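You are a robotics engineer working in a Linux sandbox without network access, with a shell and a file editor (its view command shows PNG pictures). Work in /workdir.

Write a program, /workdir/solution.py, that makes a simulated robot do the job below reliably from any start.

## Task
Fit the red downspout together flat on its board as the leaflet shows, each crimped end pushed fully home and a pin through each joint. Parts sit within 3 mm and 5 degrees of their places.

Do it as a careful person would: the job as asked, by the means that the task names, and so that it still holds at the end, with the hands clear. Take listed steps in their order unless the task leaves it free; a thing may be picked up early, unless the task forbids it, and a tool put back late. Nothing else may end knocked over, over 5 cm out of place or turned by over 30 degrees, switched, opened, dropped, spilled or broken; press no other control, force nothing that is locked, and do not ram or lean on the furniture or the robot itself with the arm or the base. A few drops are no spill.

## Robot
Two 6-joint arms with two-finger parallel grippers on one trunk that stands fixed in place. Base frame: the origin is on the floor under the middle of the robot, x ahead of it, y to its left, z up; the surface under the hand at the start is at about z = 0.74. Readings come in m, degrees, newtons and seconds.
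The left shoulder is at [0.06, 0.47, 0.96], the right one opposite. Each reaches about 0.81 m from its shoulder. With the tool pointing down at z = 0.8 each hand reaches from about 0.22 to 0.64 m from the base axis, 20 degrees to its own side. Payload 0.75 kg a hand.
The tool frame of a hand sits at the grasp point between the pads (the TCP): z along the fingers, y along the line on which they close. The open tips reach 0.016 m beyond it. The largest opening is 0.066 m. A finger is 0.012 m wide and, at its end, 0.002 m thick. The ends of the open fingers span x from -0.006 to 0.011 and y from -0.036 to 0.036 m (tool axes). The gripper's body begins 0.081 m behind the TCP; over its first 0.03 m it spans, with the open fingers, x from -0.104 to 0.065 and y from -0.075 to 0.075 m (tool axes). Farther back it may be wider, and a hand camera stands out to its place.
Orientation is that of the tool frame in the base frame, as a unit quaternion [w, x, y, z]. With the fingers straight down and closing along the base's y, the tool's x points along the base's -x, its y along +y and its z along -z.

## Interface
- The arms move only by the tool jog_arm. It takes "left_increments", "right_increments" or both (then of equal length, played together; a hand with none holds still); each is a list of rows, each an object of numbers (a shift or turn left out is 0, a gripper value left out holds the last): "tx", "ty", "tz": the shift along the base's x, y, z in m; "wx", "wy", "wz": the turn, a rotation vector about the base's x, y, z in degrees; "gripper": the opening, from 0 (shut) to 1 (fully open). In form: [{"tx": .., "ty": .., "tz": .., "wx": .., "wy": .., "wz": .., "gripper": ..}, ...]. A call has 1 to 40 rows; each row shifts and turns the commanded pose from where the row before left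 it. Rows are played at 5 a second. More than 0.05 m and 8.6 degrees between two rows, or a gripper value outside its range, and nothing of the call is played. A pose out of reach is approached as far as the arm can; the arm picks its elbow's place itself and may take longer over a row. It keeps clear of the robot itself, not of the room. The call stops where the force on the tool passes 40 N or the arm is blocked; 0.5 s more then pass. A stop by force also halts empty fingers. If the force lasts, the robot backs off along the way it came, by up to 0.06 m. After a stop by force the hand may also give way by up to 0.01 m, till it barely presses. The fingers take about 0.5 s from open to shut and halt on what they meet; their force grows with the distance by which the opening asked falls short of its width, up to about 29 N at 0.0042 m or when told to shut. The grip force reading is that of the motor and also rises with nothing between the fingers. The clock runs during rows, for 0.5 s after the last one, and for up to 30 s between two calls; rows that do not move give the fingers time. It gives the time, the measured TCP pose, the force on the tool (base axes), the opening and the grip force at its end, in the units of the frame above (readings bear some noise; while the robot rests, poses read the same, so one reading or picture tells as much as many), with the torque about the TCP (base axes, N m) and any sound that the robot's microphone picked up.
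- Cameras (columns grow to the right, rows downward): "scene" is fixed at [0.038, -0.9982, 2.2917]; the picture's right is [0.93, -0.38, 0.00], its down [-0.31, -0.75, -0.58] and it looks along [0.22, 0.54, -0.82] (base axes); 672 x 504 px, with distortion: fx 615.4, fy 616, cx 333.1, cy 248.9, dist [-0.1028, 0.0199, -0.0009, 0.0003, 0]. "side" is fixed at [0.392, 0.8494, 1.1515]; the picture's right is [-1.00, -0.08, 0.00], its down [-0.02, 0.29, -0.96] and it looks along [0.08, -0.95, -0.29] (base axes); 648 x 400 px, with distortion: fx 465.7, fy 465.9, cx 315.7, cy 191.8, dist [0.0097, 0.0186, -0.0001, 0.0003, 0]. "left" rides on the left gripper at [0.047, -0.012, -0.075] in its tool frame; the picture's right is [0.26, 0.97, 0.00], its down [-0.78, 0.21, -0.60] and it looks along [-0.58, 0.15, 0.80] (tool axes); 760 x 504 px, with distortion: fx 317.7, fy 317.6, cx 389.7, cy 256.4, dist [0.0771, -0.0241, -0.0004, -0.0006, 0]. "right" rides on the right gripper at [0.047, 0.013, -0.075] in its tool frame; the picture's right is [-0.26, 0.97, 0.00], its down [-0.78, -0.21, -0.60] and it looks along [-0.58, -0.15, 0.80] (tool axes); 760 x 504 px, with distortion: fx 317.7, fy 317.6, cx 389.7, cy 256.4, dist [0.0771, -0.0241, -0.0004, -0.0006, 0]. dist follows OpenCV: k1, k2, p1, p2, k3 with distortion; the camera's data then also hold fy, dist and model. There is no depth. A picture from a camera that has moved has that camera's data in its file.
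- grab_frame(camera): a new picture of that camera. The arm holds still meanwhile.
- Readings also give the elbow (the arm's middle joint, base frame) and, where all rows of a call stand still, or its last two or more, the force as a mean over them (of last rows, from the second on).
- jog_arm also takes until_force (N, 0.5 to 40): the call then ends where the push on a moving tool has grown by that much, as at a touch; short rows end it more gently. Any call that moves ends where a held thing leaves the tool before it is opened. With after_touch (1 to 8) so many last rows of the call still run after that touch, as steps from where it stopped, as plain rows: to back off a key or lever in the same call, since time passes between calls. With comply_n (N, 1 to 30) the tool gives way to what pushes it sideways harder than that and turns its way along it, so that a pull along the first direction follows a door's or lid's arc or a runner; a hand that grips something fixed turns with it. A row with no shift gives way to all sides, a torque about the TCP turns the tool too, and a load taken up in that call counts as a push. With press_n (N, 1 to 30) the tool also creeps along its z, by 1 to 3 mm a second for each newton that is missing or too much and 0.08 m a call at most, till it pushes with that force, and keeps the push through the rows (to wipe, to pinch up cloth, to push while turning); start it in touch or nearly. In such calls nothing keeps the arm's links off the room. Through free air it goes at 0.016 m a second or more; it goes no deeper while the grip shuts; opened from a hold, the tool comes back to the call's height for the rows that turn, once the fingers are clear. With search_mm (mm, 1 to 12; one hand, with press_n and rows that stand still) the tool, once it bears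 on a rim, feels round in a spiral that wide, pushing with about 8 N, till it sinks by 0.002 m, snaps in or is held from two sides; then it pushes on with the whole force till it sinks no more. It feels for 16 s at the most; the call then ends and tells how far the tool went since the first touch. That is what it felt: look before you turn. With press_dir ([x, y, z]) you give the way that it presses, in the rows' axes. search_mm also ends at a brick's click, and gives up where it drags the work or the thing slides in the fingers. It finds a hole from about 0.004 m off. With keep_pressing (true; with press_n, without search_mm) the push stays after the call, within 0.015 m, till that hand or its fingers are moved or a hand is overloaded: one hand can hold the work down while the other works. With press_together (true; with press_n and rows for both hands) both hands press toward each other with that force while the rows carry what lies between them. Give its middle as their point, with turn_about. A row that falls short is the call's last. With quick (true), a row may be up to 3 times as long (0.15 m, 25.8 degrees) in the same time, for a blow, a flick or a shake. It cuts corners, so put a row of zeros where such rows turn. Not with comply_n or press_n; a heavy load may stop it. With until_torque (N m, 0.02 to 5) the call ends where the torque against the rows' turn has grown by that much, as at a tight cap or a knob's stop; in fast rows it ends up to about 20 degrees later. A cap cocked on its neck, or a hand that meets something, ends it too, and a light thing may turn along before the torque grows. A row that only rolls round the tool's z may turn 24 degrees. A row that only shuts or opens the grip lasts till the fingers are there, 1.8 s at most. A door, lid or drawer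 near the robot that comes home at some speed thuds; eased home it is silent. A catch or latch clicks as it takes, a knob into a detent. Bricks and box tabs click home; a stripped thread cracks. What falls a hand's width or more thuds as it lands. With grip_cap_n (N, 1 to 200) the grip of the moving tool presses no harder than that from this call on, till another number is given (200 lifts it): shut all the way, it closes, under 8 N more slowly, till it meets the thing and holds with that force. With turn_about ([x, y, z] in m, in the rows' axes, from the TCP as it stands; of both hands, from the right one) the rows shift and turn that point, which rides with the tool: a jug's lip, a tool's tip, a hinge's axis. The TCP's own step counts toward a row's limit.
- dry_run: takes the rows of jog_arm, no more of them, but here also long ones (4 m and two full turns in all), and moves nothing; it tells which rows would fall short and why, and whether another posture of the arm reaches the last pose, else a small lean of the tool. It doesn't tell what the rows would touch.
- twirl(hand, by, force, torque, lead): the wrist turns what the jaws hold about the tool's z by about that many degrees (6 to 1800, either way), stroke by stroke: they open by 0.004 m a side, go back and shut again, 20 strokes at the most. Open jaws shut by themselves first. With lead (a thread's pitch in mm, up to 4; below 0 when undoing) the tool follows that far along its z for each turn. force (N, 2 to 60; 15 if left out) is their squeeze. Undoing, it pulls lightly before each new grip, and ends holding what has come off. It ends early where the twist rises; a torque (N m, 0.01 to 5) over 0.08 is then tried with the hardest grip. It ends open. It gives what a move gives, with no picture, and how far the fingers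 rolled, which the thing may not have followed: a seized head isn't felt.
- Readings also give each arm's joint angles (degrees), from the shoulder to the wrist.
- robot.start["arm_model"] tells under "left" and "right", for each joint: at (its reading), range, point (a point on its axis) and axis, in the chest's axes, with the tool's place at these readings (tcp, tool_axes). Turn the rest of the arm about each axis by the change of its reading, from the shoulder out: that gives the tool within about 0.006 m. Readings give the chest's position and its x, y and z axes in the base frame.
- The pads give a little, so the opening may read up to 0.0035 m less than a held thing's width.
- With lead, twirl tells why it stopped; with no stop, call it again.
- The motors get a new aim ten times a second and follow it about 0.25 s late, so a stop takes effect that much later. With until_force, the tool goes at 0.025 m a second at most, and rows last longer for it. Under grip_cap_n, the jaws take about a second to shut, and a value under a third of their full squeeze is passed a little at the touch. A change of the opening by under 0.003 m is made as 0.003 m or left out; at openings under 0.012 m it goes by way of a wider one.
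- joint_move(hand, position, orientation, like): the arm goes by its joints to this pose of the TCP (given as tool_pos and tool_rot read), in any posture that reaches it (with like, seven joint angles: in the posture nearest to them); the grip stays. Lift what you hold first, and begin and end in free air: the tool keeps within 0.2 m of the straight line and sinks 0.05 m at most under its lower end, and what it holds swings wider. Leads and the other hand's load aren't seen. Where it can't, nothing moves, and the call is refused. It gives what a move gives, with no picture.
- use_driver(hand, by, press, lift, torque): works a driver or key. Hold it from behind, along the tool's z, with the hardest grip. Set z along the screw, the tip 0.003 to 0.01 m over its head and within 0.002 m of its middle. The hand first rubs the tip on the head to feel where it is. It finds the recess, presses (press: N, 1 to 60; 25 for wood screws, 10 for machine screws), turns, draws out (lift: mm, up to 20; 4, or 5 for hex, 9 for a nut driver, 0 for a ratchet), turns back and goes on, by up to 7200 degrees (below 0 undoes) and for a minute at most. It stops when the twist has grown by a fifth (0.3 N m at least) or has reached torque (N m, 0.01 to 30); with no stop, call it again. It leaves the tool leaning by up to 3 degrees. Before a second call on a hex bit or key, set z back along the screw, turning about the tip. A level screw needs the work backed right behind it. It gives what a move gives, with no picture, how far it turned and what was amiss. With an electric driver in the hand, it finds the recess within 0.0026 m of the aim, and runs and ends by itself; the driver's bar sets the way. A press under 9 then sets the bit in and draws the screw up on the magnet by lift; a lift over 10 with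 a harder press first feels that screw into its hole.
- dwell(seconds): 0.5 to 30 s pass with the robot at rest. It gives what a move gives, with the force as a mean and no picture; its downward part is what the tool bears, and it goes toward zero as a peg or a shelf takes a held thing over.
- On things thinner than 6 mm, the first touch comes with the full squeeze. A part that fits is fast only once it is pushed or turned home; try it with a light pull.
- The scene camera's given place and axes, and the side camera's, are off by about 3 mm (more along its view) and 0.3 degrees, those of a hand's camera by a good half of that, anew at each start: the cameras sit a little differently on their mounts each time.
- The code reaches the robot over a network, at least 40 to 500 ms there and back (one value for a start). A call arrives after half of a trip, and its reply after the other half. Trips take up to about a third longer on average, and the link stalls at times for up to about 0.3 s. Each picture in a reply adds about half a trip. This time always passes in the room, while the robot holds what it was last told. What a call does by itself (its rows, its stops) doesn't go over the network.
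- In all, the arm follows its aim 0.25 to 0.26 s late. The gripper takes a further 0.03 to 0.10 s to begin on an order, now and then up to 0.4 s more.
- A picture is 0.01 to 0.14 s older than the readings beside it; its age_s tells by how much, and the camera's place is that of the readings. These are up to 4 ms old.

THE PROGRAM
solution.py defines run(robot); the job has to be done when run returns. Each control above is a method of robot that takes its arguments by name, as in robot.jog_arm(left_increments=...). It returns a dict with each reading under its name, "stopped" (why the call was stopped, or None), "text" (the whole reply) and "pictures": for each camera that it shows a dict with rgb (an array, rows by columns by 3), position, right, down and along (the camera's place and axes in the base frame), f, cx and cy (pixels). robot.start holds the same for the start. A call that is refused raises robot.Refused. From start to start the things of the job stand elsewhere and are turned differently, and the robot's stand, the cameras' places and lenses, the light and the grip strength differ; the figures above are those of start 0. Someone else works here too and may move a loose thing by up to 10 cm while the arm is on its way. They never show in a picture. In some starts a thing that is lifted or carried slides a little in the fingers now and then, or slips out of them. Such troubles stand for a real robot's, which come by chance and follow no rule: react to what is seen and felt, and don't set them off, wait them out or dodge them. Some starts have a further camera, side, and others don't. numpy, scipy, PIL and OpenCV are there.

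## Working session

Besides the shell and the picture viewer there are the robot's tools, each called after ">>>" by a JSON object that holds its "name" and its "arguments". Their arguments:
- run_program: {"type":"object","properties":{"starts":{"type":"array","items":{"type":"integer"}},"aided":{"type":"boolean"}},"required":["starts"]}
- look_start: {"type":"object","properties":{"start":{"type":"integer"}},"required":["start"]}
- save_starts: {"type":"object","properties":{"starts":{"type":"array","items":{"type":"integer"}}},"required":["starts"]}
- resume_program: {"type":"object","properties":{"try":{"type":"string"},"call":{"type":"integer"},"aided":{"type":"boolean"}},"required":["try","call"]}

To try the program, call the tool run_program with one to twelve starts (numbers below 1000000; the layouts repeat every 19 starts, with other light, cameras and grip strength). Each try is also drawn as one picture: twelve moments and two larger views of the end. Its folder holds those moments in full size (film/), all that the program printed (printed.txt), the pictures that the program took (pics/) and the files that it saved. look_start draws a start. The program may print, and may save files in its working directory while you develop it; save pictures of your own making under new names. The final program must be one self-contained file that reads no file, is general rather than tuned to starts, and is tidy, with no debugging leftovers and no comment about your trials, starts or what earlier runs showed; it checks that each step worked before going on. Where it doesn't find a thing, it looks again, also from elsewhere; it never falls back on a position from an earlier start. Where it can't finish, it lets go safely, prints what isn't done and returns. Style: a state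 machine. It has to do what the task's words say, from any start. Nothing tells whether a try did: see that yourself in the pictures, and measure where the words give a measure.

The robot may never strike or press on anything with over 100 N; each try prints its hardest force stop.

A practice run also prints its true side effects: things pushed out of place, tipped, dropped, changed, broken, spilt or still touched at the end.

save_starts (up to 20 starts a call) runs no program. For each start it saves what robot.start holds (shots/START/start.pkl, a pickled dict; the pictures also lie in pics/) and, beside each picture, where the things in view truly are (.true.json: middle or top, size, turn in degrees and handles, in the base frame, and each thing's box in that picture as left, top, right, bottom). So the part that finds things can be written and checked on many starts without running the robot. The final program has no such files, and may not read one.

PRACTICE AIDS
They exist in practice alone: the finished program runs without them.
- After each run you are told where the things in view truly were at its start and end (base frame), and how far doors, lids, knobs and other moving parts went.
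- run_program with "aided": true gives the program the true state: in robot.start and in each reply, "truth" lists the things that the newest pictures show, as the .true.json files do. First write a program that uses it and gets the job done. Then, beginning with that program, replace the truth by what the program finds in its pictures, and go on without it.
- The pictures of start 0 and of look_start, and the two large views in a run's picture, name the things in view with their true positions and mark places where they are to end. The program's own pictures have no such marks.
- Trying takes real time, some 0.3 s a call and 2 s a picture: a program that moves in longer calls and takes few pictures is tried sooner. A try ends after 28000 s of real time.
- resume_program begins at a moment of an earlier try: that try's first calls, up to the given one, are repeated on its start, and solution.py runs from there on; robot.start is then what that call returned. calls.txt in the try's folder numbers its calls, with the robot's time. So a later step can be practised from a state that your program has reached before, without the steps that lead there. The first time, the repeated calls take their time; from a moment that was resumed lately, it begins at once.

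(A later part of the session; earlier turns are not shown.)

```bash
cd /workdir; cat src/c_view.py src/d_hand.py
```

```text
# ---------------------------------------------------------------- pictures and calibration

BOARD_Z = 0.752                       # heights are counted so that the board's top lies here
AREA = np.array([[0.2, -0.64], [0.76, 0.64]])


def grid(area, step, z):
    x, y = np.meshgrid(np.arange(area[0][0], area[1][0], step), np.arange(area[0][1], area[1][1], step), indexing='ij')
    return np.stack([x, y, np.full_like(x, z)], -1)


def blur(image, sigma):
    return cv2.GaussianBlur(image, (0, 0), sigma)


def erode(mask, size):
    return cv2.erode(mask.astype(np.uint8), np.ones((size, size), np.uint8), borderValue=0) > 0


class View:
    """A picture from a hand's camera, with the camera's true pose."""

    def __init__(self, arm, picture):
        self.arm, self.rgb = arm, picture['rgb']
        self.lens = np.array([[picture['f'], 0, picture['cx']], [0, picture.get('fy', picture['f']), picture['cy']], [0, 0, 1]])
        self.dist = np.array(picture.get('dist', np.zeros(5)), float)
        axes = Rotation.from_matrix(np.array([picture[k] for k in ('right', 'down', 'along')]).T).as_matrix()
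        r = axes @ arm.mount[1].T
        self.q = arm.read_joints((picture['position'] - r @ arm.mount[0], r))
        self.place, self.axes = arm.camera_pose(self.q)
        smooth = np.log(blur(self.rgb.astype(np.float32), 1.0) + 2)
        self.redness, self.yellowness = smooth[..., 0] - smooth[..., 1], smooth[..., 1] - smooth[..., 2]
        tan = ((self.redness > 0.03) & (self.redness < np.minimum(0.42, self.yellowness + 0.05))
               & (self.yellowness > 0.18) & (smooth[..., 1] > np.log(45)))
        if tan.sum() > 8000:
            arm.tint = np.median(self.redness[tan]), np.median(self.yellowness[tan]), np.median(smooth[tan, 0])
        self.redness -= arm.tint[0]
        self.yellowness -= arm.tint[1]
        light = smooth[..., 0] - arm.tint[2]
        self.orange = (self.redness > 0.16) & (self.yellowness > 0.11) & (light > -1.3)
        light[self.fingers()] = -np.inf         # they mirror the colours round them
        self.wood = ((self.redness > -0.15) & (self.redness < np.minimum(0.2, self.yellowness + 0.14))
                     & (self.yellowness > -0.12) & (smooth[..., 1] > np.log(45)) & (light > -np.inf))
        self.red = (self.redness - self.yellowness > 0.35) & (self.redness > 0.1) & (light > -1.6)
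        self.open = ~self.red & (light > -0.6)
        self.glare = self.open & (blur(self.red.astype(np.float32), 4) > 0.3) & ~self.wood
        self.lit = ~self.red & (light > -1.1)
        self.ground = self.wood | self.open & (self.redness < -0.1)
        self.edge = None

    def project(self, points):
        """Pixels of points; those behind or far beside the camera land outside the picture."""
        c = (points - self.place) @ self.axes
        depth = np.maximum(c[..., 2], 1e-4)
        x, y = c[..., 0] / depth, c[..., 1] / depth
        r2 = np.minimum(x * x + y * y, 2.6)
        k1, k2, p1, p2, k3 = self.dist
        f = 1 + r2 * (k1 + r2 * (k2 + r2 * k3))
        u = x * f + 2 * p1 * x * y + p2 * (r2 + 2 * x * x)
        v = y * f + 2 * p2 * x * y + p1 * (r2 + 2 * y * y)
        return np.stack([self.lens[0, 0] * u + self.lens[0, 2], self.lens[1, 1] * v + self.lens[1, 2]], -1)

    def fingers(self):
        """The pixels that the hand's own fingers may cover."""
        mask, (p, r) = np.zeros(self.rgb.shape[:2], np.uint8), self.arm.true_pose(self.q)
        depth, across, outer = combinations(np.linspace(0, 1, 6), [-1, 1], [0, 1])
        finger = np.c_[0.0025 + across * (0.008 + 0.017 * depth), self.arm.width / 2 - 0.0005 + outer * (0.004 + 0.026 * depth),
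                       0.017 - 0.076 * depth]
        for side in (-1, 1):
            cv2.fillConvexPoly(mask, cv2.convexHull(self.project(p + finger * [1, side, 1] @ r.T).astype(np.int32)), 1)
        return mask > 0

    def sample(self, image, points, outside=0.0):
        uv = np.clip(self.project(points), -1e4, 1e4).astype(np.float32)
        flat = uv.reshape(-1, uv.shape[-2], 2)
        out = cv2.remap(np.asarray(image, np.float32), flat, None, cv2.INTER_LINEAR, borderValue=(outside,) * 4)
        return out.reshape(uv.shape[:-1] + image.shape[2:])

    def outline(self):
        """Rays along which red meets the board or the table: origins, runs for a unit of height, and a pixel's angle."""
        if self.edge is None:
            _, patches, sizes, _ = cv2.connectedComponentsWithStats(self.ground.astype(np.uint8))
            ground = self.ground & (sizes[patches, cv2.CC_STAT_AREA] > 3000)        # small patches show through a pipe, or are glints
            red = blur(self.red.astype(np.float32), 1.5)
            v, u = np.nonzero(self.red & ~erode(self.red, 3))
            out = -np.stack([g[v, u] for g in np.gradient(red)[::-1]], 1)
            steep = np.linalg.norm(out, axis=1)
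            out, uv = out / (steep[:, None] + 1e-9), np.c_[u, v].astype(float)

            def beside(image, by):
                return cv2.remap(np.asarray(image, np.float32), (uv + out * by).astype(np.float32)[None, :32000], None, cv2.INTER_LINEAR)[0]

            keep = np.flatnonzero((steep[:32000] > 0.15) & (beside(ground, 3) > 0.5) & (beside(ground, 5) > 0.5)) if len(uv) else []
            rays = cv2.undistortPoints(np.r_[[[0, 0]], (uv + 1.14 * out)[keep]][:, None], self.lens, self.dist)[1:, 0]
            rays = np.c_[rays, np.ones(len(rays))] @ self.axes.T
            rays = rays[rays[:, 2] < -0.3 * np.linalg.norm(rays, axis=1)]
            self.edge = self.place + 0 * rays, rays / rays[:, 2:], np.full(len(rays), 1 / self.lens[0, 0])
        return self.edge

    def grain(self):
        """Marks in the board's wood grain: places, descriptions, rays and how sharply each is fixed."""
        step = 0.001
        points = grid(AREA, step, BOARD_Z)
        footprint = ((points - self.place)**2).sum(-1) / (self.place[2] - BOARD_Z) / self.lens[0, 0]
        seen = ((self.sample(erode(self.wood, 5), points) > 0.99) & (footprint < 0.003)).astype(np.float32)
        shade = self.sample(np.log(self.rgb.astype(np.float32).sum(2) + 3), points)

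        def mean(image, sigma):
            return blur(image * seen, sigma) / (blur(seen, sigma) + 1e-6)

        band = mean(shade, 1) - mean(shade, 6)
        band = np.clip(band / np.sqrt(mean(band * band, 14) + 0.004**2), -2.5, 2.5) * seen
        image = (128 + 50 * band).astype(np.uint8)
        sift = cv2.SIFT_create(contrastThreshold=0.03, edgeThreshold=30)
        found = {k.pt: k for k in sift.detect(image, erode(seen, 9).astype(np.uint8)) if k.size < 20}
        marks = [cv2.KeyPoint(*k.pt, k.size, 0, k.response, k.octave) for k in found.values()]
        if len(marks) < 20:
            return None
        marks, looks = sift.compute(image, marks)
        cell = np.array([k.pt[::-1] for k in marks])
        places = np.c_[AREA[0] + (cell - 0.25) * step, np.full(len(cell), BOARD_Z)]
        gx, gy = np.gradient(blur(band, 1))
        i, j = cell.round().astype(int).T
        tensor = np.stack([blur(g, 3)[i, j] for g in (gx * gx, gx * gy, gx * gy, gy * gy)], -1).reshape(-1, 2, 2)
        tensor = tensor / np.trace(tensor, axis1=1, axis2=2)[:, None, None] + 0.04 * np.eye(2)
        spread = np.array([0.0002 + 0.00004 * k.size for k in marks]) + 0.1 * footprint[i, j]
        return places, looks, (places - self.place) @ self.axes, tensor / spread[:, None, None]**2


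def match_grain(views, reach):
    """Pairs of marks that show the same spot of the board: views, rays and weight of each."""
    grains = [(i, g) for i, g in enumerate(v.grain() for v in views) if g is not None]
    pairs = []
    for n, (i, a) in enumerate(grains):
        for j, b in grains[:n]:
            cost = (a[1]**2).sum(1)[:, None] + (b[1]**2).sum(1) - 2 * a[1] @ b[1].T
            gap = np.hypot(a[0][:, None, 0] - b[0][:, 0], a[0][:, None, 1] - b[0][:, 1])
            cost[gap > max(reach, 0.04)] = 1e9
            rows, best = np.arange(len(cost)), cost.argmin(1)
            two = np.partition(cost, 1, axis=1)
            good = (two[:, 0] < 0.6 * two[:, 1]) & (two[:, 0] < 9e4) & (cost.argmin(0)[best] == rows) & (gap[rows, best] < reach)
            if good.sum() >= 12:
                pairs.append((i, j, a[2][good], b[2][best[good]], (a[3][good] + b[3][best[good]]) / 4))
    return pairs


def board_hits(view, rays):
    """Where rays meet the board, and how that changes with a shift and turn of the camera."""
    r = rays @ view.axes.T
    d = r * ((BOARD_Z - view.place[2]) / r[:, 2])[:, None]
    g = np.zeros((len(r), 2, 3))
    g[:, 0, 0] = g[:, 1, 1] = 1
    g[:, :, 2] = -r[:, :2] / r[:, 2:]
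    return (view.place + d)[:, :2], np.concatenate([g, np.radians(np.cross(d[:, None], g))], 2)


def adjust(arms, views, pairs, scales):
    """Fits the arms' errors so that all views agree on the grain. Returns each view's agreeing marks."""
    size, count = len(ERROR_SPREAD), len(views)
    spread = np.r_[np.tile(ERROR_SPREAD, len(arms)), np.tile([0.0002] * 3 + [0.03] * 3, count)]
    x = np.r_[np.concatenate([a.errors for a in arms]), np.zeros(6 * count)]
    for scale in scales:
        chain = np.zeros((6 * count, len(x)))
        for i, view in enumerate(views):
            first, own = size * arms.index(view.arm), size * len(arms) + 6 * i
            p, r = view.arm.camera_pose(view.q)
            for k, nudge in enumerate(np.diag(ERROR_SPREAD * 0.01)):
                p2, r2 = view.arm.camera_pose(view.q, view.arm.errors + nudge)
                chain[6 * i:6 * i + 6, first + k] = np.r_[p2 - p, to_turn(r2 @ r.T)] / nudge[k]
            chain[6 * i:6 * i + 6, own:own + 6] = np.eye(6)
            view.place, view.axes = p + x[own:own + 3], to_matrix(x[own + 3:own + 6]) @ r
        normal, pull, agree = np.zeros((6 * count, 6 * count)), np.zeros(6 * count), np.zeros((count, count))
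        for i, j, rays_i, rays_j, weight in pairs:
            (a, da), (b, db) = board_hits(views[i], rays_i), board_hits(views[j], rays_j)
            miss = np.einsum('ni,nij,nj->n', a - b, weight, a - b)
            slope = np.concatenate([da, -db], 2)
            weighed = weight @ slope / ((1 + miss / scale**2)**2 * scale**2)[:, None, None]
            at = np.r_[6 * i:6 * i + 6, 6 * j:6 * j + 6]
            normal[np.ix_(at, at)] += np.einsum('nia,nib->ab', weighed, slope)
            pull[at] += np.einsum('nia,ni->a', weighed, b - a)
            agree[i, j] = agree[j, i] = (miss < 4).sum()
        information = chain.T @ normal @ chain + np.diag(spread**-2)
        x += np.linalg.solve(information, chain.T @ pull - x / spread**2)
        for k, arm in enumerate(arms):
            arm.errors = x[size * k:size * k + size].copy()
    return agree


def calibrate(arms, views):
    adjust(arms, views, match_grain(views, 0.12), np.geomspace(100, 2, 30))
    return adjust(arms, views, match_grain(views, 0.004), [4, 3] + [2] * 6)


# ---------------------------------------------------------------- moving the hands

ROW_KEYS = ('tx', 'ty', 'tz', 'wx', 'wy', 'wz')
NO_PUSH = np.zeros(6)
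LEAST_RUN_UP = np.array([0.4, 0.1, 0.15, 0.15, 0.15, 0.2])


class Trouble(Exception):
    """A step did not work out."""


class Hand(Arm):
    """An arm with its servo: the soft joints are led through their friction and the rest is learnt as a bias."""

    def __init__(self, side, robot):
        super().__init__(side)
        self.robot = robot
        self.note(robot.start)
        self.command = self.read_pose(self.q)
        self.goal, self.bias, self.way = self.q, np.zeros(6), np.zeros(6)
        self.opening = FULL_OPENING

    def note(self, reply):
        q = np.array(reply[self.side + '_joint angles'], float)[[0, 1, 3, 4, 5, 6]]
        q[[0, 3, 5]] *= -self.sign
        finer = self.read_joints((np.array(reply[self.side + '_tool_pos']), self.read_pose(q)[1]))
        self.q = finer if np.abs(finer - q).max() < 0.5 else q
        self.width = reply[self.side + '_width']

    @property
    def pose(self):
        return self.true_pose(self.q)

    def aim(self, q, push):
        """The command under which the arm comes to q; push is the share of each joint's friction to overcome."""
        load = 1.0 + 10.0 * norm((self.read_pose(np.r_[q[:4], 0, 0])[0] - self.shoulder)[:2])
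        friction = np.array([0.23, 0.09 * load, 0.5, 0.13, 0.1, 0.33])
        p, r = self.read_pose(q + friction * push - [0, 0.15 * load, 0.5, 0, 0, 0])
        return p + self.bias[:3], r @ to_matrix(self.bias[3:])

    def play(self, rows):
        for first in range(0, len(rows), 40):
            reply = self.robot.jog_arm(**{self.side + '_increments': rows[first:first + 40]})
            self.note(reply)
            if reply['stopped'] or 'is now the measured one' in reply['text']:
                self.goal, self.command = self.q, self.aim(self.q, NO_PUSH)
                raise Trouble(f'the {self.side} hand was stopped: {reply["stopped"]}')

    def follow(self, path, pushes=None):
        """Moves along a path of joint angles, one set a row; at its end the joints are left in the middle of their play."""
        if pushes is None:
            pushes = np.tanh(np.diff([self.goal, *path], axis=0) / 0.05)
        self.way = pushes[-1]
        aims = [self.aim(q, push) for q, push in zip(path, pushes)]
        rows = []
        for aim in aims + aims[-1:] * 2 + [self.aim(path[-1], NO_PUSH)]:
            shift, turn = aim[0] - self.command[0], to_turn(aim[1] @ self.command[1].T)
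            count = 1 + int(max(norm(shift) / 0.049, norm(turn) / 8.5))
            rows += [dict(zip(ROW_KEYS, map(float, np.r_[shift, turn] / count)))] * count
            self.command = aim
        self.goal = path[-1]
        self.play(rows)

    def line(self, poses, speed, steady=False):
        """Moves the tool along straight lines through true poses. If steady, all joints go on the way that they came."""
        stops, last = [], self.true_pose(self.goal)
        for pose in poses:
            far = max(norm(pose[0] - last[0]), norm(to_turn(pose[1] @ last[1].T)) * 0.002)
            count = 1 + int(far / speed * 5)
            stops += [blend(last, pose, (k + 1) / count) for k in range(count)]
            last = pose
        path = self.joints(tuple(map(np.array, zip(*stops))))
        if self.leeway(path).min() < -2:
            raise Trouble(f'the {self.side} hand cannot follow a straight line there')
        self.follow(path, [self.way] * len(path) if steady else None)

    def shift(self, by, speed):
        p, r = self.true_pose(self.goal)
        self.line([(p + by, r)], speed)

    def swing(self, stops):
        """Moves through free air by the joints, from one set of angles to the next."""
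        path = []
        for a, b in zip([self.goal, *stops], stops):
            far = max(norm(self.read_pose(b)[0] - self.read_pose(a)[0]) / 0.04, np.abs(b - a).max() / 7)
            ease = np.linspace(0, 1, 3 + int(far * 1.3))[1:]
            path += [a + (b - a) * t for t in ease - np.sin(2 * np.pi * ease) / 14]
        self.follow(path)
        self.learn(0.6)

    def miss(self):
        """By how much the tool misses its goal: a shift, and a turn in its own axes."""
        goal, now = self.read_pose(self.goal), self.read_pose(self.q)
        return np.r_[goal[0] - now[0], to_turn(now[1].T @ goal[1])]

    def learn(self, gain):
        self.bias += gain * self.miss()

    def run_up(self, start, pose, onward, within, tries=3):
        """Comes from start to a pose, each joint turning the way that it will go on to onward, so that its friction
        stays the same. Corrects the bias and comes again until the tool misses by less than within."""
        first, last, beyond = (self.joints(p) for p in (start, pose, onward))
        if self.leeway(np.array([first, last, beyond])).min() < -2:
            raise Trouble(f'the {self.side} hand does not reach there')
        way = np.sign(beyond - last)
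        first = last - way * np.maximum(way * (last - first), LEAST_RUN_UP)
        for _ in range(tries):
            back, forth = between(self.goal, first, 4)[1:], between(first, last, 5)[1:]
            self.follow([*back, *forth], [np.tanh((first - self.goal) / 0.1)] * len(back) + [way] * len(forth))
            if norm(self.miss()[:3]) < within:
                return
            self.learn(0.9)

    def trim(self, point, target, within, tries=6):
        """Swings the tool about the wrist until its point stands over the target; the stiffer joints stay at rest."""
        for _ in range(tries):
            p, r = self.pose
            miss = (target - p - r @ point)[:2]
            if norm(miss) < within:
                return
            p, r = self.true_pose(self.goal)
            wrist = p - r[:, 2] * WRIST_TO_TCP
            lever = p + r @ point - wrist
            turn = to_matrix(0.6 * np.degrees(np.cross(lever, np.r_[miss, -lever[:2] @ miss / lever[2]]) / (lever @ lever)))
            q = self.joints((wrist + turn @ (p - wrist), turn @ r))
            self.follow([q], [0.5 * np.tanh((q - self.goal) / 0.05)])

    def relax(self):
        """Takes the strain out of the joints where the hand stands."""
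        self.follow([self.q], [NO_PUSH])

    def grip(self, opening):
        self.opening = opening
        self.play([{'gripper': float(min(1.0, opening / FULL_OPENING))}, {}])

    def look(self):
        return View(self, self.robot.grab_frame(camera=self.side)['pictures'][self.side])

    def own_pose(self, x, y, z, yaw, lean, roll):
        """A pose given for the left hand, mirrored for the right one."""
        return np.array([x, y * self.sign, z]), attitude(yaw * self.sign, lean, roll * self.sign)
```

```bash
cd /workdir; cat src/e_kit.py src/f_find.py
```

```text
# ---------------------------------------------------------------- the kit
# What lies flat has a place: x, y and yaw. A part's place is that of its mouth, looking down the pipe.

BOARD_HALF = np.array([0.18, 0.45])
RACK_PLACE, RACK_HALF, RACK_HEIGHT = np.array([-0.1442, -0.0544, 0.0]), np.array([0.015, 0.106]), 0.018
HALF_WIDTH, HALF_HEIGHT, CORNER = 0.0285, 0.04, 0.012       # the pipes' section
TOP_Z = BOARD_Z + 2 * HALF_HEIGHT
CRIMP, CRIMP_STEP, CRIMP_TAPER = 0.028, 0.0011, 0.0026
BEND_START, BEND_RADIUS, BEND_ANGLE = 0.035, 0.062, 75.0
BEND_END = BEND_START + np.radians(BEND_ANGLE) * BEND_RADIUS
HOLE_INSET, HOLE_RADIUS, HOLE_Z = 0.015, 0.00275, TOP_Z - 0.0015
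PIN_RADIUS, PIN_BODY, PIN_SHANK, PIN_BUTTON = 0.0065, 0.022, 0.015, 0.005
PIN_Z = BOARD_Z + PIN_RADIUS


def to_world(place, points):
    """Points, or places, given relative to a place; heights are kept."""
    return np.asarray(points, float) @ rot_z(place[2]).T + [place[0], place[1], 0]


def to_local(place, points):
    return (np.asarray(points, float) - [place[0], place[1], 0]) @ rot_z(place[2])


def compose(a, b):
    return to_world(a, b) + [0, 0, a[2]]


def relative(a, b):
    """Place b as seen from place a."""
    return np.r_[to_local(a, b)[:2], wrap(b[2] - a[2])]


def invert(a):
    return relative(a, np.zeros(3))


def box_distance(a, b):
    """Signed distance to a corner, from the signed distances to its two faces."""
    return np.hypot(np.maximum(a, 0), np.maximum(b, 0)) + np.minimum(np.maximum(a, b), 0)


class Thing:
    """Something that lies on the board. A grasp is a pose of the tool relative to its place."""

    def at(self, place):
        twin = copy.copy(self)
        twin.place = place
        return twin


class Part(Thing):
    """A pipe or an elbow: length runs from the mouth to the crimp's shoulder, bend is 1 to the left."""

    hover, skim = 0.06, 0.045           # how far over its grasp the open hand looks at it, and just clears it

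    def __init__(self, name, length, bend=0):
        self.name, self.length, self.bend = name, length, bend
        self.place, self.pinned = None, False
        self.reach = (length + CRIMP) / 2 + HALF_WIDTH
        self.middle = np.r_[self.points([0], 0).mean(0)[:2], 0]
        self.hull = np.concatenate([self.points([-0.016, 0.016], BOARD_Z), self.points([-HALF_WIDTH, 0, HALF_WIDTH], BOARD_Z + CORNER)])

    def station(self, s):
        """Place of the middle line at s from the mouth."""
        if not self.bend or s < BEND_START:
            return np.array([s, 0.0, 0.0])
        a = min((s - BEND_START) / BEND_RADIUS, np.radians(BEND_ANGLE))
        arc = [BEND_START + BEND_RADIUS * np.sin(a), self.bend * BEND_RADIUS * (1 - np.cos(a)), self.bend * np.degrees(a)]
        return compose(arc, [max(0.0, s - BEND_END), 0, 0])

    def distance(self, points, place=None):
        """Signed distance of points from the part's hull."""
        p = to_local(self.place if place is None else place, points)
        s, n = p[..., 0], p[..., 1]
        if self.bend:
            x, y = s - BEND_START, BEND_RADIUS - n * self.bend
            a = np.arctan2(x, y)
            a = np.clip(np.where(a < -2.5, np.pi, a), 0, np.radians(BEND_ANGLE))
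            s = BEND_START + BEND_RADIUS * a + x * np.cos(a) - y * np.sin(a)
            n = BEND_RADIUS - x * np.sin(a) - y * np.cos(a)
        beyond = s - self.length
        slim = CORNER + CRIMP_STEP * np.clip(beyond / 0.002, 0, 1) + CRIMP_TAPER * np.clip(beyond / CRIMP, 0, 1)
        height = np.abs(p[..., 2] - BOARD_Z - HALF_HEIGHT)
        section = box_distance(np.abs(n) - HALF_WIDTH + slim, height - HALF_HEIGHT + slim) - CORNER
        return box_distance(section, np.maximum(-s, beyond - CRIMP))

    def points(self, offsets, z, step=0.012, inset=0.0):
        """Points in the part's own axes on lines along it."""
        end = self.length + CRIMP - inset
        stations = [self.station(s) for s in np.linspace(inset, end, 2 + int(end / step))]
        return np.concatenate([to_world(st, [[0, n, z] for n in offsets]) for st in stations])

    def hole(self, place=None):
        return to_world(self.place if place is None else place, [HOLE_INSET, 0, HOLE_Z])

    def pin_distance(self, points):
        """Distance of points from a pin that stands in the hole."""
        off = points - self.hole()
        return box_distance(norm(off[..., :2]) - PIN_RADIUS, np.abs(off[..., 2] - 0.015) - 0.015)


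class Pin(Thing):
    """A lying pin. Its place is the middle of its body, looking towards the tip."""

    name, pinned = 'pin', False
    hover, skim = 0.04, 0.015
    reach, middle = PIN_BODY / 2 + PIN_SHANK, np.zeros(3)
    hull = np.array([[x, y, BOARD_Z] for x in (-0.011, 0, 0.011) for y in (-PIN_RADIUS, PIN_RADIUS)]
                    + [[x, 0, PIN_Z] for x in (-0.016, 0.018, 0.026)])

    def __init__(self, place):
        self.place = place

    def distance(self, points, place=None):
        p = to_local(self.place if place is None else place, points)
        x, r = p[..., 0], np.hypot(p[..., 1], p[..., 2] - PIN_Z)
        metal = box_distance(np.maximum(-x - PIN_BUTTON, x - PIN_SHANK) - PIN_BODY / 2, r - 0.0025)
        return np.minimum(box_distance(np.abs(x) - PIN_BODY / 2, r - PIN_RADIUS), metal)


def make_kit():
    """The parts in the way that water runs through them."""
    elbow = BEND_END + 0.0222
    return [Part('top elbow', elbow, 1), Part('short pipe', 0.07), Part('second elbow', elbow, -1),
            Part('long pipe', 0.17), Part('bottom elbow', elbow, -1), Part('medium pipe', 0.11)]


# ---------------------------------------------------------------- finding things

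def sweep(evidence, step, stamp, reach, yaws):
    """Lays a stamp (a function of points) on each cell at each yaw. Returns each cell's best score and yaw."""
    side = int(reach / step)
    points = grid([[-side * step] * 2, [(side + 0.5) * step] * 2], step, BOARD_Z + HALF_HEIGHT)
    best, turn = np.full(evidence.shape, -np.inf), np.zeros(evidence.shape)
    for yaw in yaws:
        score = cv2.filter2D(evidence.astype(np.float32), -1, stamp(points @ rot_z(yaw)).astype(np.float32),
                             borderType=cv2.BORDER_CONSTANT)
        turn[score > best] = yaw
        best = np.maximum(best, score)
    return best, turn


def peaks(score, turn, points, least, apart, most):
    """The best scores of a sweep, and their places."""
    found, score = [], score.copy()
    while len(found) < most and score.max() > least:
        cell = np.unravel_index(score.argmax(), score.shape)
        found.append((score[cell], np.r_[points[cell][:2], turn[cell]]))
        score[np.linalg.norm(points - points[cell], axis=-1) < apart] = -np.inf
    return found


def soft(inside, step):
    return np.clip(inside / step + 0.5, 0, 1)


def find_board(views):
    step = 0.004
    points = grid(AREA, step, BOARD_Z)
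    wood = sum(v.sample(v.wood, points) for v in views)
    other = sum(v.sample(v.open & ~v.wood, points) for v in views)
    evidence = (wood - other) / (wood + other + 0.5)
    swept = sweep(evidence * step**2, step, lambda p: soft((BOARD_HALF - np.abs(p[..., :2])).min(-1), step), 0.5, np.arange(-12, 12.1, 0.5))
    found = peaks(*swept, points, 1.5 * BOARD_HALF.prod(), 1, 1)
    return found[0][1] if found else None


def on_board(board, points):
    """How far points lie inside the board's edge."""
    return (BOARD_HALF - np.abs(to_local(board, points)[..., :2])).min(-1)


def grazing(part, place, origins, slopes):
    """How far rays pass by a part; slopes are their runs for a unit of height."""
    heights = np.linspace(BOARD_Z, TOP_Z, 21) + np.zeros((len(origins), 1))
    for _ in range(2):
        d = part.distance(origins[:, None] + (heights - origins[:, 2:])[..., None] * slopes[:, None], place)
        heights = np.take_along_axis(heights, d.argmin(1)[:, None], 1) + np.linspace(-0.003, 0.003, 7)
    return d.min(1)


def find_hole(view, part, place):
    """Where a view shows the hole at a part's mouth, and how sharply, or None."""
    step, middle = 0.0004, part.hole(place)
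    sight = view.place - middle
    pixel = np.linalg.norm(sight) / view.lens[0, 0]
    if sight[2] < 0.5 * np.linalg.norm(sight) or pixel > 0.0012:
        return None
    points = to_world(place, grid([[-0.014, -0.008], [0.0141, 0.0081]], step, HOLE_Z) + [HOLE_INSET, 0, 0])
    if view.sample(view.red, points).mean() < 0.4 or view.sample(np.ones(view.red.shape), points).min() < 1:
        return None
    patch = view.sample(view.rgb, points)
    ribs = np.median(patch, axis=0)
    dark = 1 - patch[..., 0] / (ribs[..., 0] + 1)
    wood = (patch[..., 1] - patch[..., 2] - ribs[..., 1] + ribs[..., 2]) / (ribs[..., 0] + 1) * 3
    odd = np.clip(np.maximum(dark, wood) / 0.5, 0, 1)
    x, y = np.mgrid[-13:14, -13:14] * step
    radius = np.hypot(x, y)
    disc = radius < HOLE_RADIUS
    ring = ((radius > HOLE_RADIUS + 0.001) & (radius < 0.0053)) * np.where(np.abs(x) < 0.002, 5, 1)     # a seam runs on sideways
    score = cv2.filter2D(odd, -1, disc / disc.sum() - ring / ring.sum(), borderType=cv2.BORDER_REPLICATE)[10:-10, 9:-9]
    if score.max() < 0.45:
        return None
    spot = points[10:-10, 9:-9].reshape(-1, 3)[score.argmax()]
    weight = np.clip(odd - 0.3, 0, 0.4) * (np.linalg.norm(points - spot, axis=-1) < HOLE_RADIUS + 0.0015)
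    spread = 0.0002 + 0.3 * pixel * (sight @ sight) / sight[2]**2
    return np.tensordot(weight, points, 2) / weight.sum(), spread


def fit_part(part, place, views, others, reach):
    """Fits a part to the red outlines and to its hole, from a place that is off by up to reach.

    Returns the place, the count of outline rays that it explains less those that it blocks, and the holes seen."""
    origins, slopes, pixels = (np.concatenate(a) for a in zip(*(v.outline() for v in views)))
    middle = to_world(place, np.r_[part.station(part.length / 2)[:2], BOARD_Z + HALF_HEIGHT])
    passing = origins + (middle[2] - origins[:, 2:]) * slopes - middle
    keep = np.flatnonzero(np.linalg.norm(np.cross(passing, slopes), axis=1) < 0.14 * np.linalg.norm(slopes, axis=1))
    keep = keep[grazing(part, place, origins[keep], slopes[keep]) < reach * 1.5 + 0.005]
    every = 1 + len(keep) // 500
    origins, slopes, pixels = origins[keep[::every]], slopes[keep[::every]], pixels[keep[::every]]
    own = np.ones(len(origins), bool)
    for other in others:
        own &= np.abs(grazing(other, other.place, origins, slopes)) > 0.002
    blurred = 0.0003 + 0.7 * pixels * np.linalg.norm(origins - middle, axis=1)
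    nudges, holes, prior = np.diag([0.0004, 0.0004, 0.3]), [], place
    trust = (0.0016 / reach)**2
    for stage, scale in enumerate(np.r_[np.geomspace(reach, 0.001, 6), 0.0005, 0.0005, 0.0005]):
        miss = grazing(part, place, origins, slopes)
        slope = np.stack([grazing(part, place + n, origins, slopes) - miss for n in nudges], 1)
        spread = np.maximum(blurred, scale)
        weight = own * (1 + (miss / spread / 2)**2)**-2
        weight *= min(1.0, 15 / (weight.sum() + 1e-9)) / spread**2
        normal = (slope.T * weight) @ slope + (trust + 0.002) * np.eye(3)
        pull = trust * (prior - place) / nudges.diagonal() - (slope.T * weight) @ miss
        if stage == 6 and not part.pinned:
            holes = [h for h in (find_hole(v, part, place) for v in views) if h]
            if holes:
                spots = np.array([spot for spot, _ in holes] + [part.hole(place)] * (len(holes) < 3))
                agreed = spots[np.linalg.norm(spots[:, None] - spots, axis=2).sum(1).argmin()]
                holes = [h for h in holes if np.linalg.norm(h[0] - agreed) < 0.0015]
        for spot, spread in holes:
            slope = np.stack([part.hole(place + n) - part.hole(place) for n in nudges], 1)
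            normal, pull = normal + slope.T @ slope / spread**2, pull + slope.T @ (spot - part.hole(place)) / spread**2
        place = place + nudges @ np.linalg.solve(normal, pull)
    miss = grazing(part, place, origins, slopes) / blurred
    return place, every * (np.exp(-miss**2 / 3) @ own - 2 * (miss < -3).sum()), len(holes)


def best_fit(part, guesses, views, others):
    """The place that the views bear out best, from some guesses, and whether the part can be there."""
    fits = [fit_part(part, guess, views, others, 0.014) for guess in guesses]
    place = max(fits, key=lambda fit: (1 + fit[2]) * fit[1])[0]
    place, merit, _ = fit_part(part, place, views, others, 0.005)
    return place, merit > 80 and redness_on_top(part, place, views)[0] > 0.8


def redness_on_top(part, place, views):
    """The share of a part's top that the views show red, and how many tops' worth of it they show."""
    points = to_world(place, part.points([-0.016, 0, 0.016], TOP_Z - 0.004, inset=0.005))[None]
    red = sum(v.sample(v.red, points).mean() for v in views)
    bare = sum(v.sample(v.open & ~v.glare, points).mean() for v in views)
    return red / (red + bare + 1e-9), red + bare


def occupancy(views, board, known):
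    """A map of the board: 1 where a part stands that is none of the known ones, -1 where nothing does."""
    points = grid(AREA, 0.004, TOP_Z - 0.004)
    red = sum(v.sample(v.red, points) for v in views)
    free = sum(np.max([v.sample(v.open & ~v.glare, points)] + [v.sample(v.wood, points - UP * z) for z in (0.03, 0.06)], 0)
               for v in views)
    taken = np.where(on_board(board, points) > -0.02, (red - 1.5 * free) / (red + 1.5 * free + 1), -0.5)
    for part in known:
        taken[part.distance(points - UP * HALF_HEIGHT) < 0.003] = -0.5
    return points, taken


def search_parts(missing, views, board, known):
    """Looks for parts all over the board; all their shapes compete for each red patch. Sets the places found."""
    points, taken = occupancy(views, board, known)
    rivals = []
    for part in {(p.length, p.bend): p for p in missing}.values():
        mouth = invert(part.station((part.length + CRIMP) / 2))

        def stamp(p):
            d = part.distance(p, mouth)
            return ((d < 0) - 0.3 * ((d > 0.008) & (d < 0.016))) / (d < 0).sum()

        for _, middle in peaks(*sweep(taken, 0.004, stamp, 0.125, np.arange(0, 360, 6)), points, 0.2, 0.08, 7):
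            for flip in (0,) if part.bend else (0, 180):
                place = fit_part(part, compose(middle + [0, 0, flip], mouth), views, known, 0.014)[0]
                place, merit, _ = fit_part(part, place, views, known, 0.005)
                if merit > 80 and redness_on_top(part, place, views)[0] > 0.7:
                    rivals.append((merit, part, place))
    placed = list(known)
    for _, shape, place in sorted(rivals, key=lambda r: -r[0]):
        core = to_world(place, shape.points([0], BOARD_Z + HALF_HEIGHT, inset=CRIMP + 0.005))
        alike = [p for p in missing if (p.length, p.bend) == (shape.length, shape.bend) and p not in placed]
        if alike and all(other.distance(core).min() > 0 for other in placed):
            alike[0].place = place
            placed.append(alike[0])


def pin_stamp(points):
    """What a lying pin adds to the board's yellowness: its body is orange, its shank and button are bright metal."""
    x, y = points[..., 0], np.abs(points[..., 1])
    body = soft(-box_distance(np.abs(x) - PIN_BODY / 2, y - PIN_RADIUS), 0.001)
    around = soft(-box_distance(np.abs(x) - PIN_BODY / 2 - 0.004, y - PIN_RADIUS - 0.005), 0.001) - body
    metal = soft(np.minimum(x + PIN_BODY / 2 + PIN_BUTTON, PIN_BODY / 2 + PIN_SHANK - 0.002 - x), 0.001) * soft(0.002 - y, 0.001)
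    return (body - 0.5 * around - 3 * metal * (1 - body)) / body.sum()


def hidden(view, spot, parts):
    """Whether a part, or a pin that stands in it, is between a camera and a spot on the board."""
    line = spot + np.outer(np.linspace(0, TOP_Z + 0.03 - spot[2], 30), (view.place - spot) / (view.place - spot)[2])
    return any(p.distance(line).min() < 0.002 or p.pinned and p.pin_distance(line).min() < 0.012 for p in parts)


def pin_evidence(views, points, parts):
    """The yellowness that the views show round a spot on the board, the nearer ones counting more."""
    total, weights = 0.0, np.full(points.shape[:2], 1e-6)
    middle = points.reshape(-1, 3).mean(0)
    for view in views:
        sight = view.place - middle
        weight = view.sample(view.lit, points) * (sight[2] / (sight @ sight) * 0.2)**3
        if weight.any() and not hidden(view, middle, parts):
            total, weights = total + weight * np.clip(view.sample(view.yellowness, points) / 0.3, -1, 1), weights + weight
    return total / (weights + 0.02 * weights.max())


def fit_pin(views, spot, reach, parts):
    """The merit and place of the pin that the views show within reach of a spot, or None."""
    patch = grid([spot[:2] - reach - 0.027, spot[:2] + reach + 0.027], 0.0006, PIN_Z)
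    near = norm(patch[..., :2] - spot[:2]) < reach
    score, turn = sweep(pin_evidence(views, patch, parts), 0.0006, pin_stamp, 0.026, np.arange(0, 360, 3))
    return next(iter(peaks(np.where(near, score, 0), turn, patch, 0.74, 1, 1)), None)


def find_pins(views, board, parts):
    """Places of the lying pins that the views show, the surest first."""
    points = grid(AREA, 0.002, PIN_Z)
    orange = sum(v.sample(v.orange, points) for v in views)
    share = blur(orange / (orange + sum(v.sample(v.wood & ~v.orange, points) for v in views) + 0.2), 2)
    share[on_board(board, points) < 0] = 0
    found = filter(None, (fit_pin(views, spot, 0.009, parts) for _, spot in peaks(share, share * 0, points, 0.3, 0.018, 14)))
    places = []
    for _, place in sorted(found, key=lambda pin: -pin[0]):
        if all(norm(place[:2] - other[:2]) > 0.012 for other in places):
            places.append(place)
    return places


def astray(view, pin, parts):
    """Whether a view shows wood where much of a pin's body should lie."""
    body = to_world(pin.place, [[[x, y, PIN_Z] for x in (-0.008, 0, 0.008) for y in (-0.004, 0, 0.004)]])
    sight = view.place - body[0, 4]
    if norm(sight) > 0.33 or sight[2] < 0.6 * norm(sight) or hidden(view, body[0, 4], parts):
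        return False
    return view.sample(view.wood & ~view.orange, body).mean() > 0.4 and view.sample(view.lit, body).min() > 0.9


def at_odds(view, board, parts):
    """Whether a view shows red on the board where no part is known, or wood where one is."""
    points = grid(AREA, 0.008, BOARD_Z).reshape(-1, 3)
    points = points[(on_board(board, points) > 0) & (norm(points - view.place) < 2 * (view.place[2] - BOARD_Z))]
    points = points[view.sample(erode(view.red, 5), points[None])[0] > 0.99] if len(points) else points
    slopes = (points - view.place) / (BOARD_Z - view.place[2])
    stray = np.min([grazing(part, part.place, points, slopes) for part in parts], 0) > 0.01
    tops = [to_world(part.place, part.points([-0.012, 0, 0.012], TOP_Z - 0.004, inset=0.01))[None] for part in parts]
    wood = erode(view.wood & ~view.orange, 5)
    return stray.sum() > 12 or any(view.sample(wood, top).mean() > 0.2 for top in tops)


def slide_in_hand(view, body, axis):
    """How far a view shows a held pin shifted along its axis, or NaN. Its body and axis are given in the tool's axes."""
    p, r = view.arm.true_pose(view.q)
    s, shifts = np.arange(-0.025, 0.03, 0.0005), np.arange(-0.008, 0.0081, 0.0005)
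    orange = view.sample(view.orange, (p + (body + np.outer(s, axis)) @ r.T)[None])[0]
    off = np.abs(s - shifts[:, None] - 0.0006) - PIN_BODY / 2
    inner, metal = (off < 0) * 1.0, ((off > 0) & (off < 0.004)) * 1.0
    score = inner @ orange / inner.sum(1) - metal @ orange / metal.sum(1)
    return shifts[score > score.max() - 0.02].mean() if score.max() > 0.5 else np.nan


def pin_stands(view, part):
    """Whether a view shows a pin standing in a part's hole; None if that is out of sight."""
    sight = view.place - part.hole()
    points = grid([part.hole()[:2] - 0.012, part.hole()[:2] + 0.0121], 0.001, TOP_Z + 0.013)
    if sight[2] < 0.5 * norm(sight) or norm(sight) > 0.36 or view.sample(view.red | view.lit | view.orange, points).mean() < 0.65:
        return None
    near = norm(points[..., :2] - part.hole()[:2]) < 0.008
    return blur(view.sample(view.orange, points), 2)[near].max() > 0.7


def gap_in_view(view, mouth):
    """The width of the dark line that a view shows before a part's mouth; None if that is out of sight."""
    step, sight = 0.0003, view.place - to_world(mouth.place, [0, 0, TOP_Z])
    points = to_world(mouth.place, grid([[-0.011, -0.014], [0.0081, 0.0141]], step, TOP_Z - 0.0005))
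    if sight[2] < 0.55 * norm(sight) or norm(sight) > 0.3 or view.sample(view.red | view.lit, points[[0, -1]]).mean() < 0.95:
        return None
    patch = view.sample(view.rgb[..., 0], points)
    level = np.minimum(np.median(patch[:12], axis=0), np.median(patch[-12:], axis=0))
    dark = np.median(1 - patch / (level + 1), axis=1)
    return np.clip(dark[10:-10] - 0.04, 0, None).sum() * step / 0.55
```

```bash
cd /workdir; cat src/g_plan.py src/i_route.py
```

```text
# ---------------------------------------------------------------- what is where

ANCHOR = 3                                                  # the long pipe, on which the leaflet builds
STEPS = [(2, 3), (1, 2), (0, 1), (4, 3), (5, 4)]            # the leaflet's order: a part, and the one it is fitted to
PIN_ORDER = [4, 3, 2, 1, 5]                                 # parts whose mouths take a pin, the far ones first
LINE_UP = CRIMP + 0.012                                     # how far from home a part is set down before it is pushed in
ENTERED = CRIMP - 0.005                                     # under this gap a crimp is in its mouth


class World:
    """The board and the things on it."""

    def __init__(self, board, things):
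        self.board, self.things = board, list(things)

    def without(self, *gone):
        return World(self.board, [t for t in self.things if t not in gone])

    def plus(self, *more):
        return World(self.board, self.things + list(more))

    def clearance(self, points):
        """How far points stay from the things, from the rack and from the clutter round the board."""
        p = to_local(self.board, points)
        beside = (np.abs(p[..., :2] - RACK_PLACE[:2]) - RACK_HALF).max(-1)
        d = box_distance(beside, p[..., 2] - BOARD_Z - RACK_HEIGHT)
        inside = np.minimum(BOARD_HALF[0] - p[..., 0], BOARD_HALF[1] - np.abs(p[..., 1]))
        d = np.minimum(d, np.minimum(box_distance(inside + 0.03, p[..., 2] - BOARD_Z - 0.06), BOARD_HALF[0] + 0.1 - p[..., 0]))
        for thing in self.things:
            near = norm(points[..., :2] - to_world(thing.place, thing.middle)[:2]) < thing.reach + 0.07
            near &= points[..., 2] < TOP_Z + 0.1
            if near.any():
                d[near] = np.minimum(d[near], thing.distance(points[near]))
                if thing.pinned:
                    d[near] = np.minimum(d[near], thing.pin_distance(points[near]))
        return d

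    def room(self, thing, places, lift=0.0):
        """How far a thing stays from all others at each of some places."""
        places = np.atleast_2d(places)
        points = thing.hull @ rot_z(-places[:, 2]) + np.c_[places[:, :2], np.full(len(places), lift)][:, None]
        return self.clearance(points).min(1)

    def holds(self, thing, place):
        """How far a thing lies inside the board's edge."""
        return on_board(self.board, to_world(place, thing.hull)).min()


def home(parts, moving, fixed, gap=0.0, offset=0.0, place=None):
    """Where a part lies when it is fitted to its neighbour (at place, if given), or with a gap and an offset."""
    place = parts[fixed].place if place is None else place
    if moving < fixed:
        return compose(compose(place, [-gap, -offset, 0]), invert(parts[moving].station(parts[moving].length)))
    return compose(compose(place, parts[fixed].station(parts[fixed].length)), [gap, offset, 0])


def seam(parts, moving, fixed):
    """How the mouth of a joint stands to the shoulder of its crimp: gap, offset and kink."""
    crimp, mouth = parts[min(moving, fixed)], parts[max(moving, fixed)]
    return relative(compose(crimp.place, crimp.station(crimp.length)), mouth.place)


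def assembly(parts, anchor):
    """The parts as they will lie round the long pipe at this place, and as they are lined up before."""
    places, lined_up = {ANCHOR: anchor}, []
    for moving, fixed in STEPS:
        places[moving] = home(parts, moving, fixed, place=places[fixed])
        lined_up.append(parts[moving].at(home(parts, moving, fixed, LINE_UP, place=places[fixed])))
    return [part.at(places[i]) for i, part in enumerate(parts)], lined_up


# ---------------------------------------------------------------- grasps

PIN_PLAY = 0.015                        # by how much the fingers open wider than a pin
PIN_OPENING = 2 * PIN_RADIUS + PIN_PLAY
FINGERTIP = np.array([[-0.003, 0, 0.016], [0.009, 0, 0.016]])
CARRY_LIFTS = (0.028, 0.105)            # over pins and rack, and over pipes


def hand_shape(hand, pose, opening):
    """Spheres that hold the hand with a small margin, in some poses: centres, radii and the count of the fingers' spheres."""
    depth, across, outer, side = combinations([0, 0.15, 0.33, 0.55, 0.78, 1], [0, 0.5, 1], [0, 1], [-1, 1])
    low, high = FINGERTIP[0, 0] - 0.023 * depth, FINGERTIP[1, 0] + 0.017 * depth
    fingers = np.c_[low + (high - low) * across, side * outer * (0.003 + 0.022 * depth), 0.016 - 0.076 * depth, 0.003 + 0.001 * depth]
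    body = [[0, y, -0.092, 0.033] for y in np.linspace(-0.052, 0.052, 5)] + [[0, 0, z, 0.043] for z in (-0.13, -0.165, -0.2)]
    cameras = [[0.055, -0.013 * hand.sign, -0.085, 0.02], [-0.045, 0, -0.125, 0.03],
               [-0.08, -0.008, -0.113, 0.033], [-0.08, 0.008, -0.113, 0.033]]
    shape = np.r_[fingers, body, cameras, hand.load]
    spread = np.outer(np.r_[side, np.zeros(len(shape) - len(side))], [0, 0.5, 0])
    centres = shape[:, :3] + np.asarray(opening)[..., None, None] * spread
    return pose[0][..., None, :] + centres @ np.swapaxes(pose[1], -1, -2), shape[:, 3], len(fingers)


def hand_room(hand, pose, opening, world):
    """How far the hand stays from everything, in each of some poses; only the fingers may touch the board."""
    points, radii, fingers = hand_shape(hand, pose, opening)
    over_board = (points[..., fingers:, 2] - radii[fingers:]).min(-1) - BOARD_Z
    return np.minimum((world.clearance(points) - radii).min(-1), over_board)


def pose_cost(hand, poses, opening, world):
    """For rows of poses that the hand passes in turn: a cost that grows near limits and things, infinite if it cannot."""
    q = hand.joints(poses)
    leeway = np.where(np.abs(np.diff(q, axis=1)).max((1, 2), initial=0) < 40, hand.leeway(q).min(1), -1)
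    room = np.full(len(q), -1.0)
    good = leeway > 0
    opening = np.broadcast_to(opening, len(q))[good, None]
    room[good] = hand_room(hand, (poses[0][good], poses[1][good]), opening, world).min(1, initial=1)
    return np.where(room > 0, 1.5 * np.exp(-np.abs(leeway) / 3) + 2 * np.exp(-np.abs(room) / 0.005), np.inf)


def tool_poses(grasp, places, lifts):
    """The tool's poses for each of some grasps (rows) of a thing at some places and lifts (columns)."""
    places, lifts = np.broadcast_arrays(np.atleast_2d(places), np.reshape(lifts, (-1, 1)))
    turn = rot_z(places[:, 2])
    return apply(turn, grasp[0][:, None]) + np.c_[places[:, :2], lifts[:, 0]], turn @ grasp[1][:, None]


class Grasps:
    """The ways in which a hand can hold a thing, with their costs. A twist is by how much the fingers turn it as they shut."""

    def __init__(self, position, rotation, cost, lean, twist, width, opening):
        self.pose = position, rotation
        self.cost, self.lean, self.twist, self.width, self.opening = np.broadcast_arrays(cost, lean, twist, width, opening)

    def columns(self):
        return (*self.pose, self.cost, self.lean, self.twist, self.width, self.opening)

    def __getitem__(self, pick):
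        return Grasps(*(column[pick] for column in self.columns()))

    def __add__(self, more):
        return Grasps(*map(np.concatenate, zip(self.columns(), more.columns())))

    def taking(self):
        """The tool's poses before the fingers shut."""
        turn = rot_z(self.twist)
        return apply(turn, self.pose[0]), turn @ self.pose[1]


def part_grasps(hand, part):
    """Across the straight stretches, the tool leaning along the pipe."""
    stretch = [0.012, 0.022, BEND_END + 0.011] if part.bend else np.linspace(0.014, part.length - 0.014, int(part.length / 0.02))
    s, lean, roll, z = combinations(stretch, [0, -12, 12, -25, 25, -35, 35, -45, 45, -53, 53, -61, 61], [0, 180], [0.056, 0.063])
    stations = np.array([part.station(a) for a in s])
    pose = np.c_[stations[:, :2], BOARD_Z + z], attitude(stations[:, 2], lean, roll)
    cost = norm(stations[:, :2] - part.middle[:2]) * 12 + np.abs(lean) / 60 + (z - 0.056) * 60
    points, radii, fingers = hand_shape(hand, pose, 2 * HALF_WIDTH)
    d = part.distance(points, np.zeros(3))
    fits = (d[:, :fingers].min(1) > -0.0008) & ((d - radii)[:, fingers:].min(1) > 0)
    return Grasps(*pose, cost, lean, 0, 2 * HALF_WIDTH, FULL_OPENING)[fits]


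def body_grasps(leans, rolls, tilts, twists, plays):
    """Across a pin's body with a fingertip on the board, the tool leaning along the pin and tilted to its side."""
    lean, roll, tilt, twist, play = combinations(leans, rolls, tilts, twists, plays)
    r = rot(0, tilt) @ attitude(0, lean, roll)
    corners = FINGERTIP @ np.swapaxes(r, 1, 2)
    lowest = corners[np.arange(len(r)), corners[..., 2].argmin(1)]
    ahead = np.where(lean == 0, lowest[:, 0] - corners[..., 0].mean(1), -0.002 * np.sign(lean)) - 0.002 * (lean > 0)
    height = BOARD_Z + np.abs(np.sin(np.radians(tilt))) * 0.0095
    position = np.c_[ahead, (PIN_Z - height) * np.tan(np.radians(tilt)), height] - lowest
    cost = np.abs(lean) / 80 + np.abs(tilt) / 10 + np.abs(twist) / 16 + (PIN_PLAY - play) * 120
    width = 2 * PIN_RADIUS
    return Grasps(position, r, cost, lean, twist, width, width + play)[play > 0.006 + np.abs(twist) * 0.0002]


def end_grasps(leans, rolls, twists, plays):
    """From a pin's button to its tip, the tool leaning across the pin."""
    lean, roll, twist, play = combinations(leans, rolls, twists, plays)
    r = attitude(90, lean, roll)
    corners = FINGERTIP @ np.swapaxes(r, 1, 2)
    slant, middle = np.radians(lean), corners.mean(1)
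    ahead = (PIN_RADIUS - middle[:, 2] + corners[..., 2].min(1)) * np.tan(slant)
    position = np.c_[0 * lean + (PIN_SHANK - PIN_BUTTON) / 2, ahead - middle[:, 1], BOARD_Z - corners[..., 2].min(1)]
    length = PIN_BUTTON + PIN_BODY + PIN_SHANK
    cost = 0.9 + np.abs(lean) / 80 + np.abs(twist) / 10 + (PIN_PLAY - play) * 120
    return Grasps(position, r, cost, lean, twist, length, length + play)


PIN_LEANS = [0, -12, 12, -25, 25, -37, 37, -48, 48]
PIN_GRASPS = (body_grasps(PIN_LEANS, [0, 180], [0, -10, 10, -20, 20], [0, -14, 14, -28, 28], [PIN_PLAY, 0.009])
              + end_grasps(PIN_LEANS, [0, 180], [0, -8, 8], [PIN_PLAY, 0.009]))
DRIVING_GRASPS = body_grasps([35, 30, 42], [180], [0], [0, -10, 10], [PIN_PLAY])     # the tip stands out on the camera's side
DRIVING_GRASPS.cost = np.abs(DRIVING_GRASPS.lean - 35) / 15 + np.abs(DRIVING_GRASPS.twist) / 12


def grasps_of(hand, thing):
    return PIN_GRASPS if isinstance(thing, Pin) else part_grasps(hand, thing)


def reach_cost(hand, thing, place, grasps, world, taking=True):
    """What it costs to come down round a thing at a place with the open hand, for each grasp."""
    poses = tool_poses(grasps.taking() if taking else grasps.pose, place, np.array([0, 0.5, 1]) * thing.hover)
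    return pose_cost(hand, poses, grasps.opening, world)


# ---------------------------------------------------------------- routes and viewpoints

CEILING = TOP_Z + 0.04                  # over it nothing stands on the board


def headroom(hand, pose, opening):
    points, radii, _ = hand_shape(hand, pose, opening)
    return (points[..., 2] - radii).min(-1) - CEILING


def exits(hand, q, world):
    """Joint angles over the ceiling between which and q the hand can move directly, with what each costs."""
    p, r = hand.true_pose(q)
    rise = max(0.0, -headroom(hand, (p, r), hand.opening))
    ways = np.array([UP, -r[:, 2] / max(-r[2, 2], 0.3), UP + 0.5 * np.r_[-r[:2, 2], 0], UP + 0.3 * r[:, 1], UP - 0.3 * r[:, 1]])
    shifts = np.concatenate([ways * (rise + more) for more in (0.012, 0.05)])
    lifted = [q - np.array([0, a, 0, 0, -a * keep, 0]) for a in (0, 5, 10, 16, 24) for keep in (0, 1)]
    ends = np.r_[hand.joints((p + shifts, r + np.zeros((len(shifts), 1, 1)))), lifted]
    ends = ends[hand.leeway(ends) > min(0, hand.leeway(q)) - 0.5]
    ends = ends[headroom(hand, hand.true_pose(ends), hand.opening) > 0]
    room = hand_room(hand, hand.true_pose(between(q, ends, 10)), hand.opening, world)
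    wanted = np.minimum(0.02, np.minimum(room[:, :1], 0.02) + np.linspace(0, 0.02, 10))
    return ends, 0.005 * np.abs(ends - q).max(1) + 100 * np.maximum(0, wanted - room).max(1)


def route(hand, goal, world):
    """Joint angles by which the hand swings to goal: out from among the things, over them, and in again."""
    (outs, out_cost), (ins, in_cost) = exits(hand, hand.goal, world), exits(hand, goal, world)
    for pair in np.argsort((out_cost[:, None] + in_cost).ravel()):
        a, b = outs[pair // len(ins)], ins[pair % len(ins)]
        poses = hand.true_pose(between(a, b, 16))
        if headroom(hand, poses, hand.opening).min() > -0.002 and hand_room(hand, poses, hand.opening, world).min() > 0.008:
            stops = [hand.goal, a, b, goal]
            return [q for last, q in zip(stops, stops[1:]) if np.abs(q - last).max() > 0.01] or [goal]
    raise Trouble(f'the {hand.side} hand has no free way')


def in_sight(hand, poses, spots):
    """How well the hand's camera shows each of some spots past the open fingers, in each of some poses."""
    sights = spots - (poses[0] + apply(poses[1], hand.mount[0]))[:, None]
    c = sights @ poses[1] @ hand.mount[1]
    x, y = np.abs(c[..., 0]) / np.maximum(c[..., 2], 1e-3), c[..., 1] / np.maximum(c[..., 2], 1e-3)
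    free = (y > -0.7) & ((y < -0.35) & (x < 0.9) | (y < -0.02) & (x < 0.25))
    far = norm(sights)
    return free * np.minimum(1, 0.19 / far)**2 * (sights[..., 2] / far)**2


def viewpoints(hand, spots, weights, world, count):
    """Joint angles for up to count pictures, from different sides, that together show some spots best."""
    middle = weights @ spots / weights.sum()
    aims = [middle] + [(middle + spots[k]) / 2 for k in ((spots - middle)[:, :2] @ along(np.arange(0, 360, 90))[:, :2].T).argmax(0)]
    yaw, lean, roll, far, aim = combinations(heading(middle - hand.shoulder) + np.array([-35, 0, 35]), [-18, 0, 18, 35, 50],
                                             range(-150, 180, 30), [0.17, 0.22, 0.28], range(len(aims)))
    r = attitude(yaw, lean, roll)
    sight = r @ hand.mount[1] @ [0, -0.43, 0.9]
    p = np.array(aims)[aim.astype(int)] - sight * far[:, None] - r @ hand.mount[0]
    q = hand.joints((p, r))
    good = np.flatnonzero(hand.leeway(q) > 3)
    good = good[headroom(hand, (p[good], r[good]), FULL_OPENING) > 0.003]
    good = good[hand_room(hand, (p[good], r[good]), FULL_OPENING, world) > 0.03]
    q, sight, shown = q[good], sight[good], in_sight(hand, (p[good], r[good]), spots)
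    chosen, seen, fresh, last = [], 0.0, np.ones(len(q), bool), hand.goal
    while len(chosen) < count and fresh.any():
        score = np.sqrt(seen + shown) @ weights / weights.sum() - 0.0006 * np.abs(q - last).max(1)
        k = np.where(fresh, score, -np.inf).argmax()
        chosen.append(q[k])
        seen, last = seen + shown[k], q[k]
        fresh &= sight @ sight[k] < np.cos(np.radians(14))
    return chosen
```

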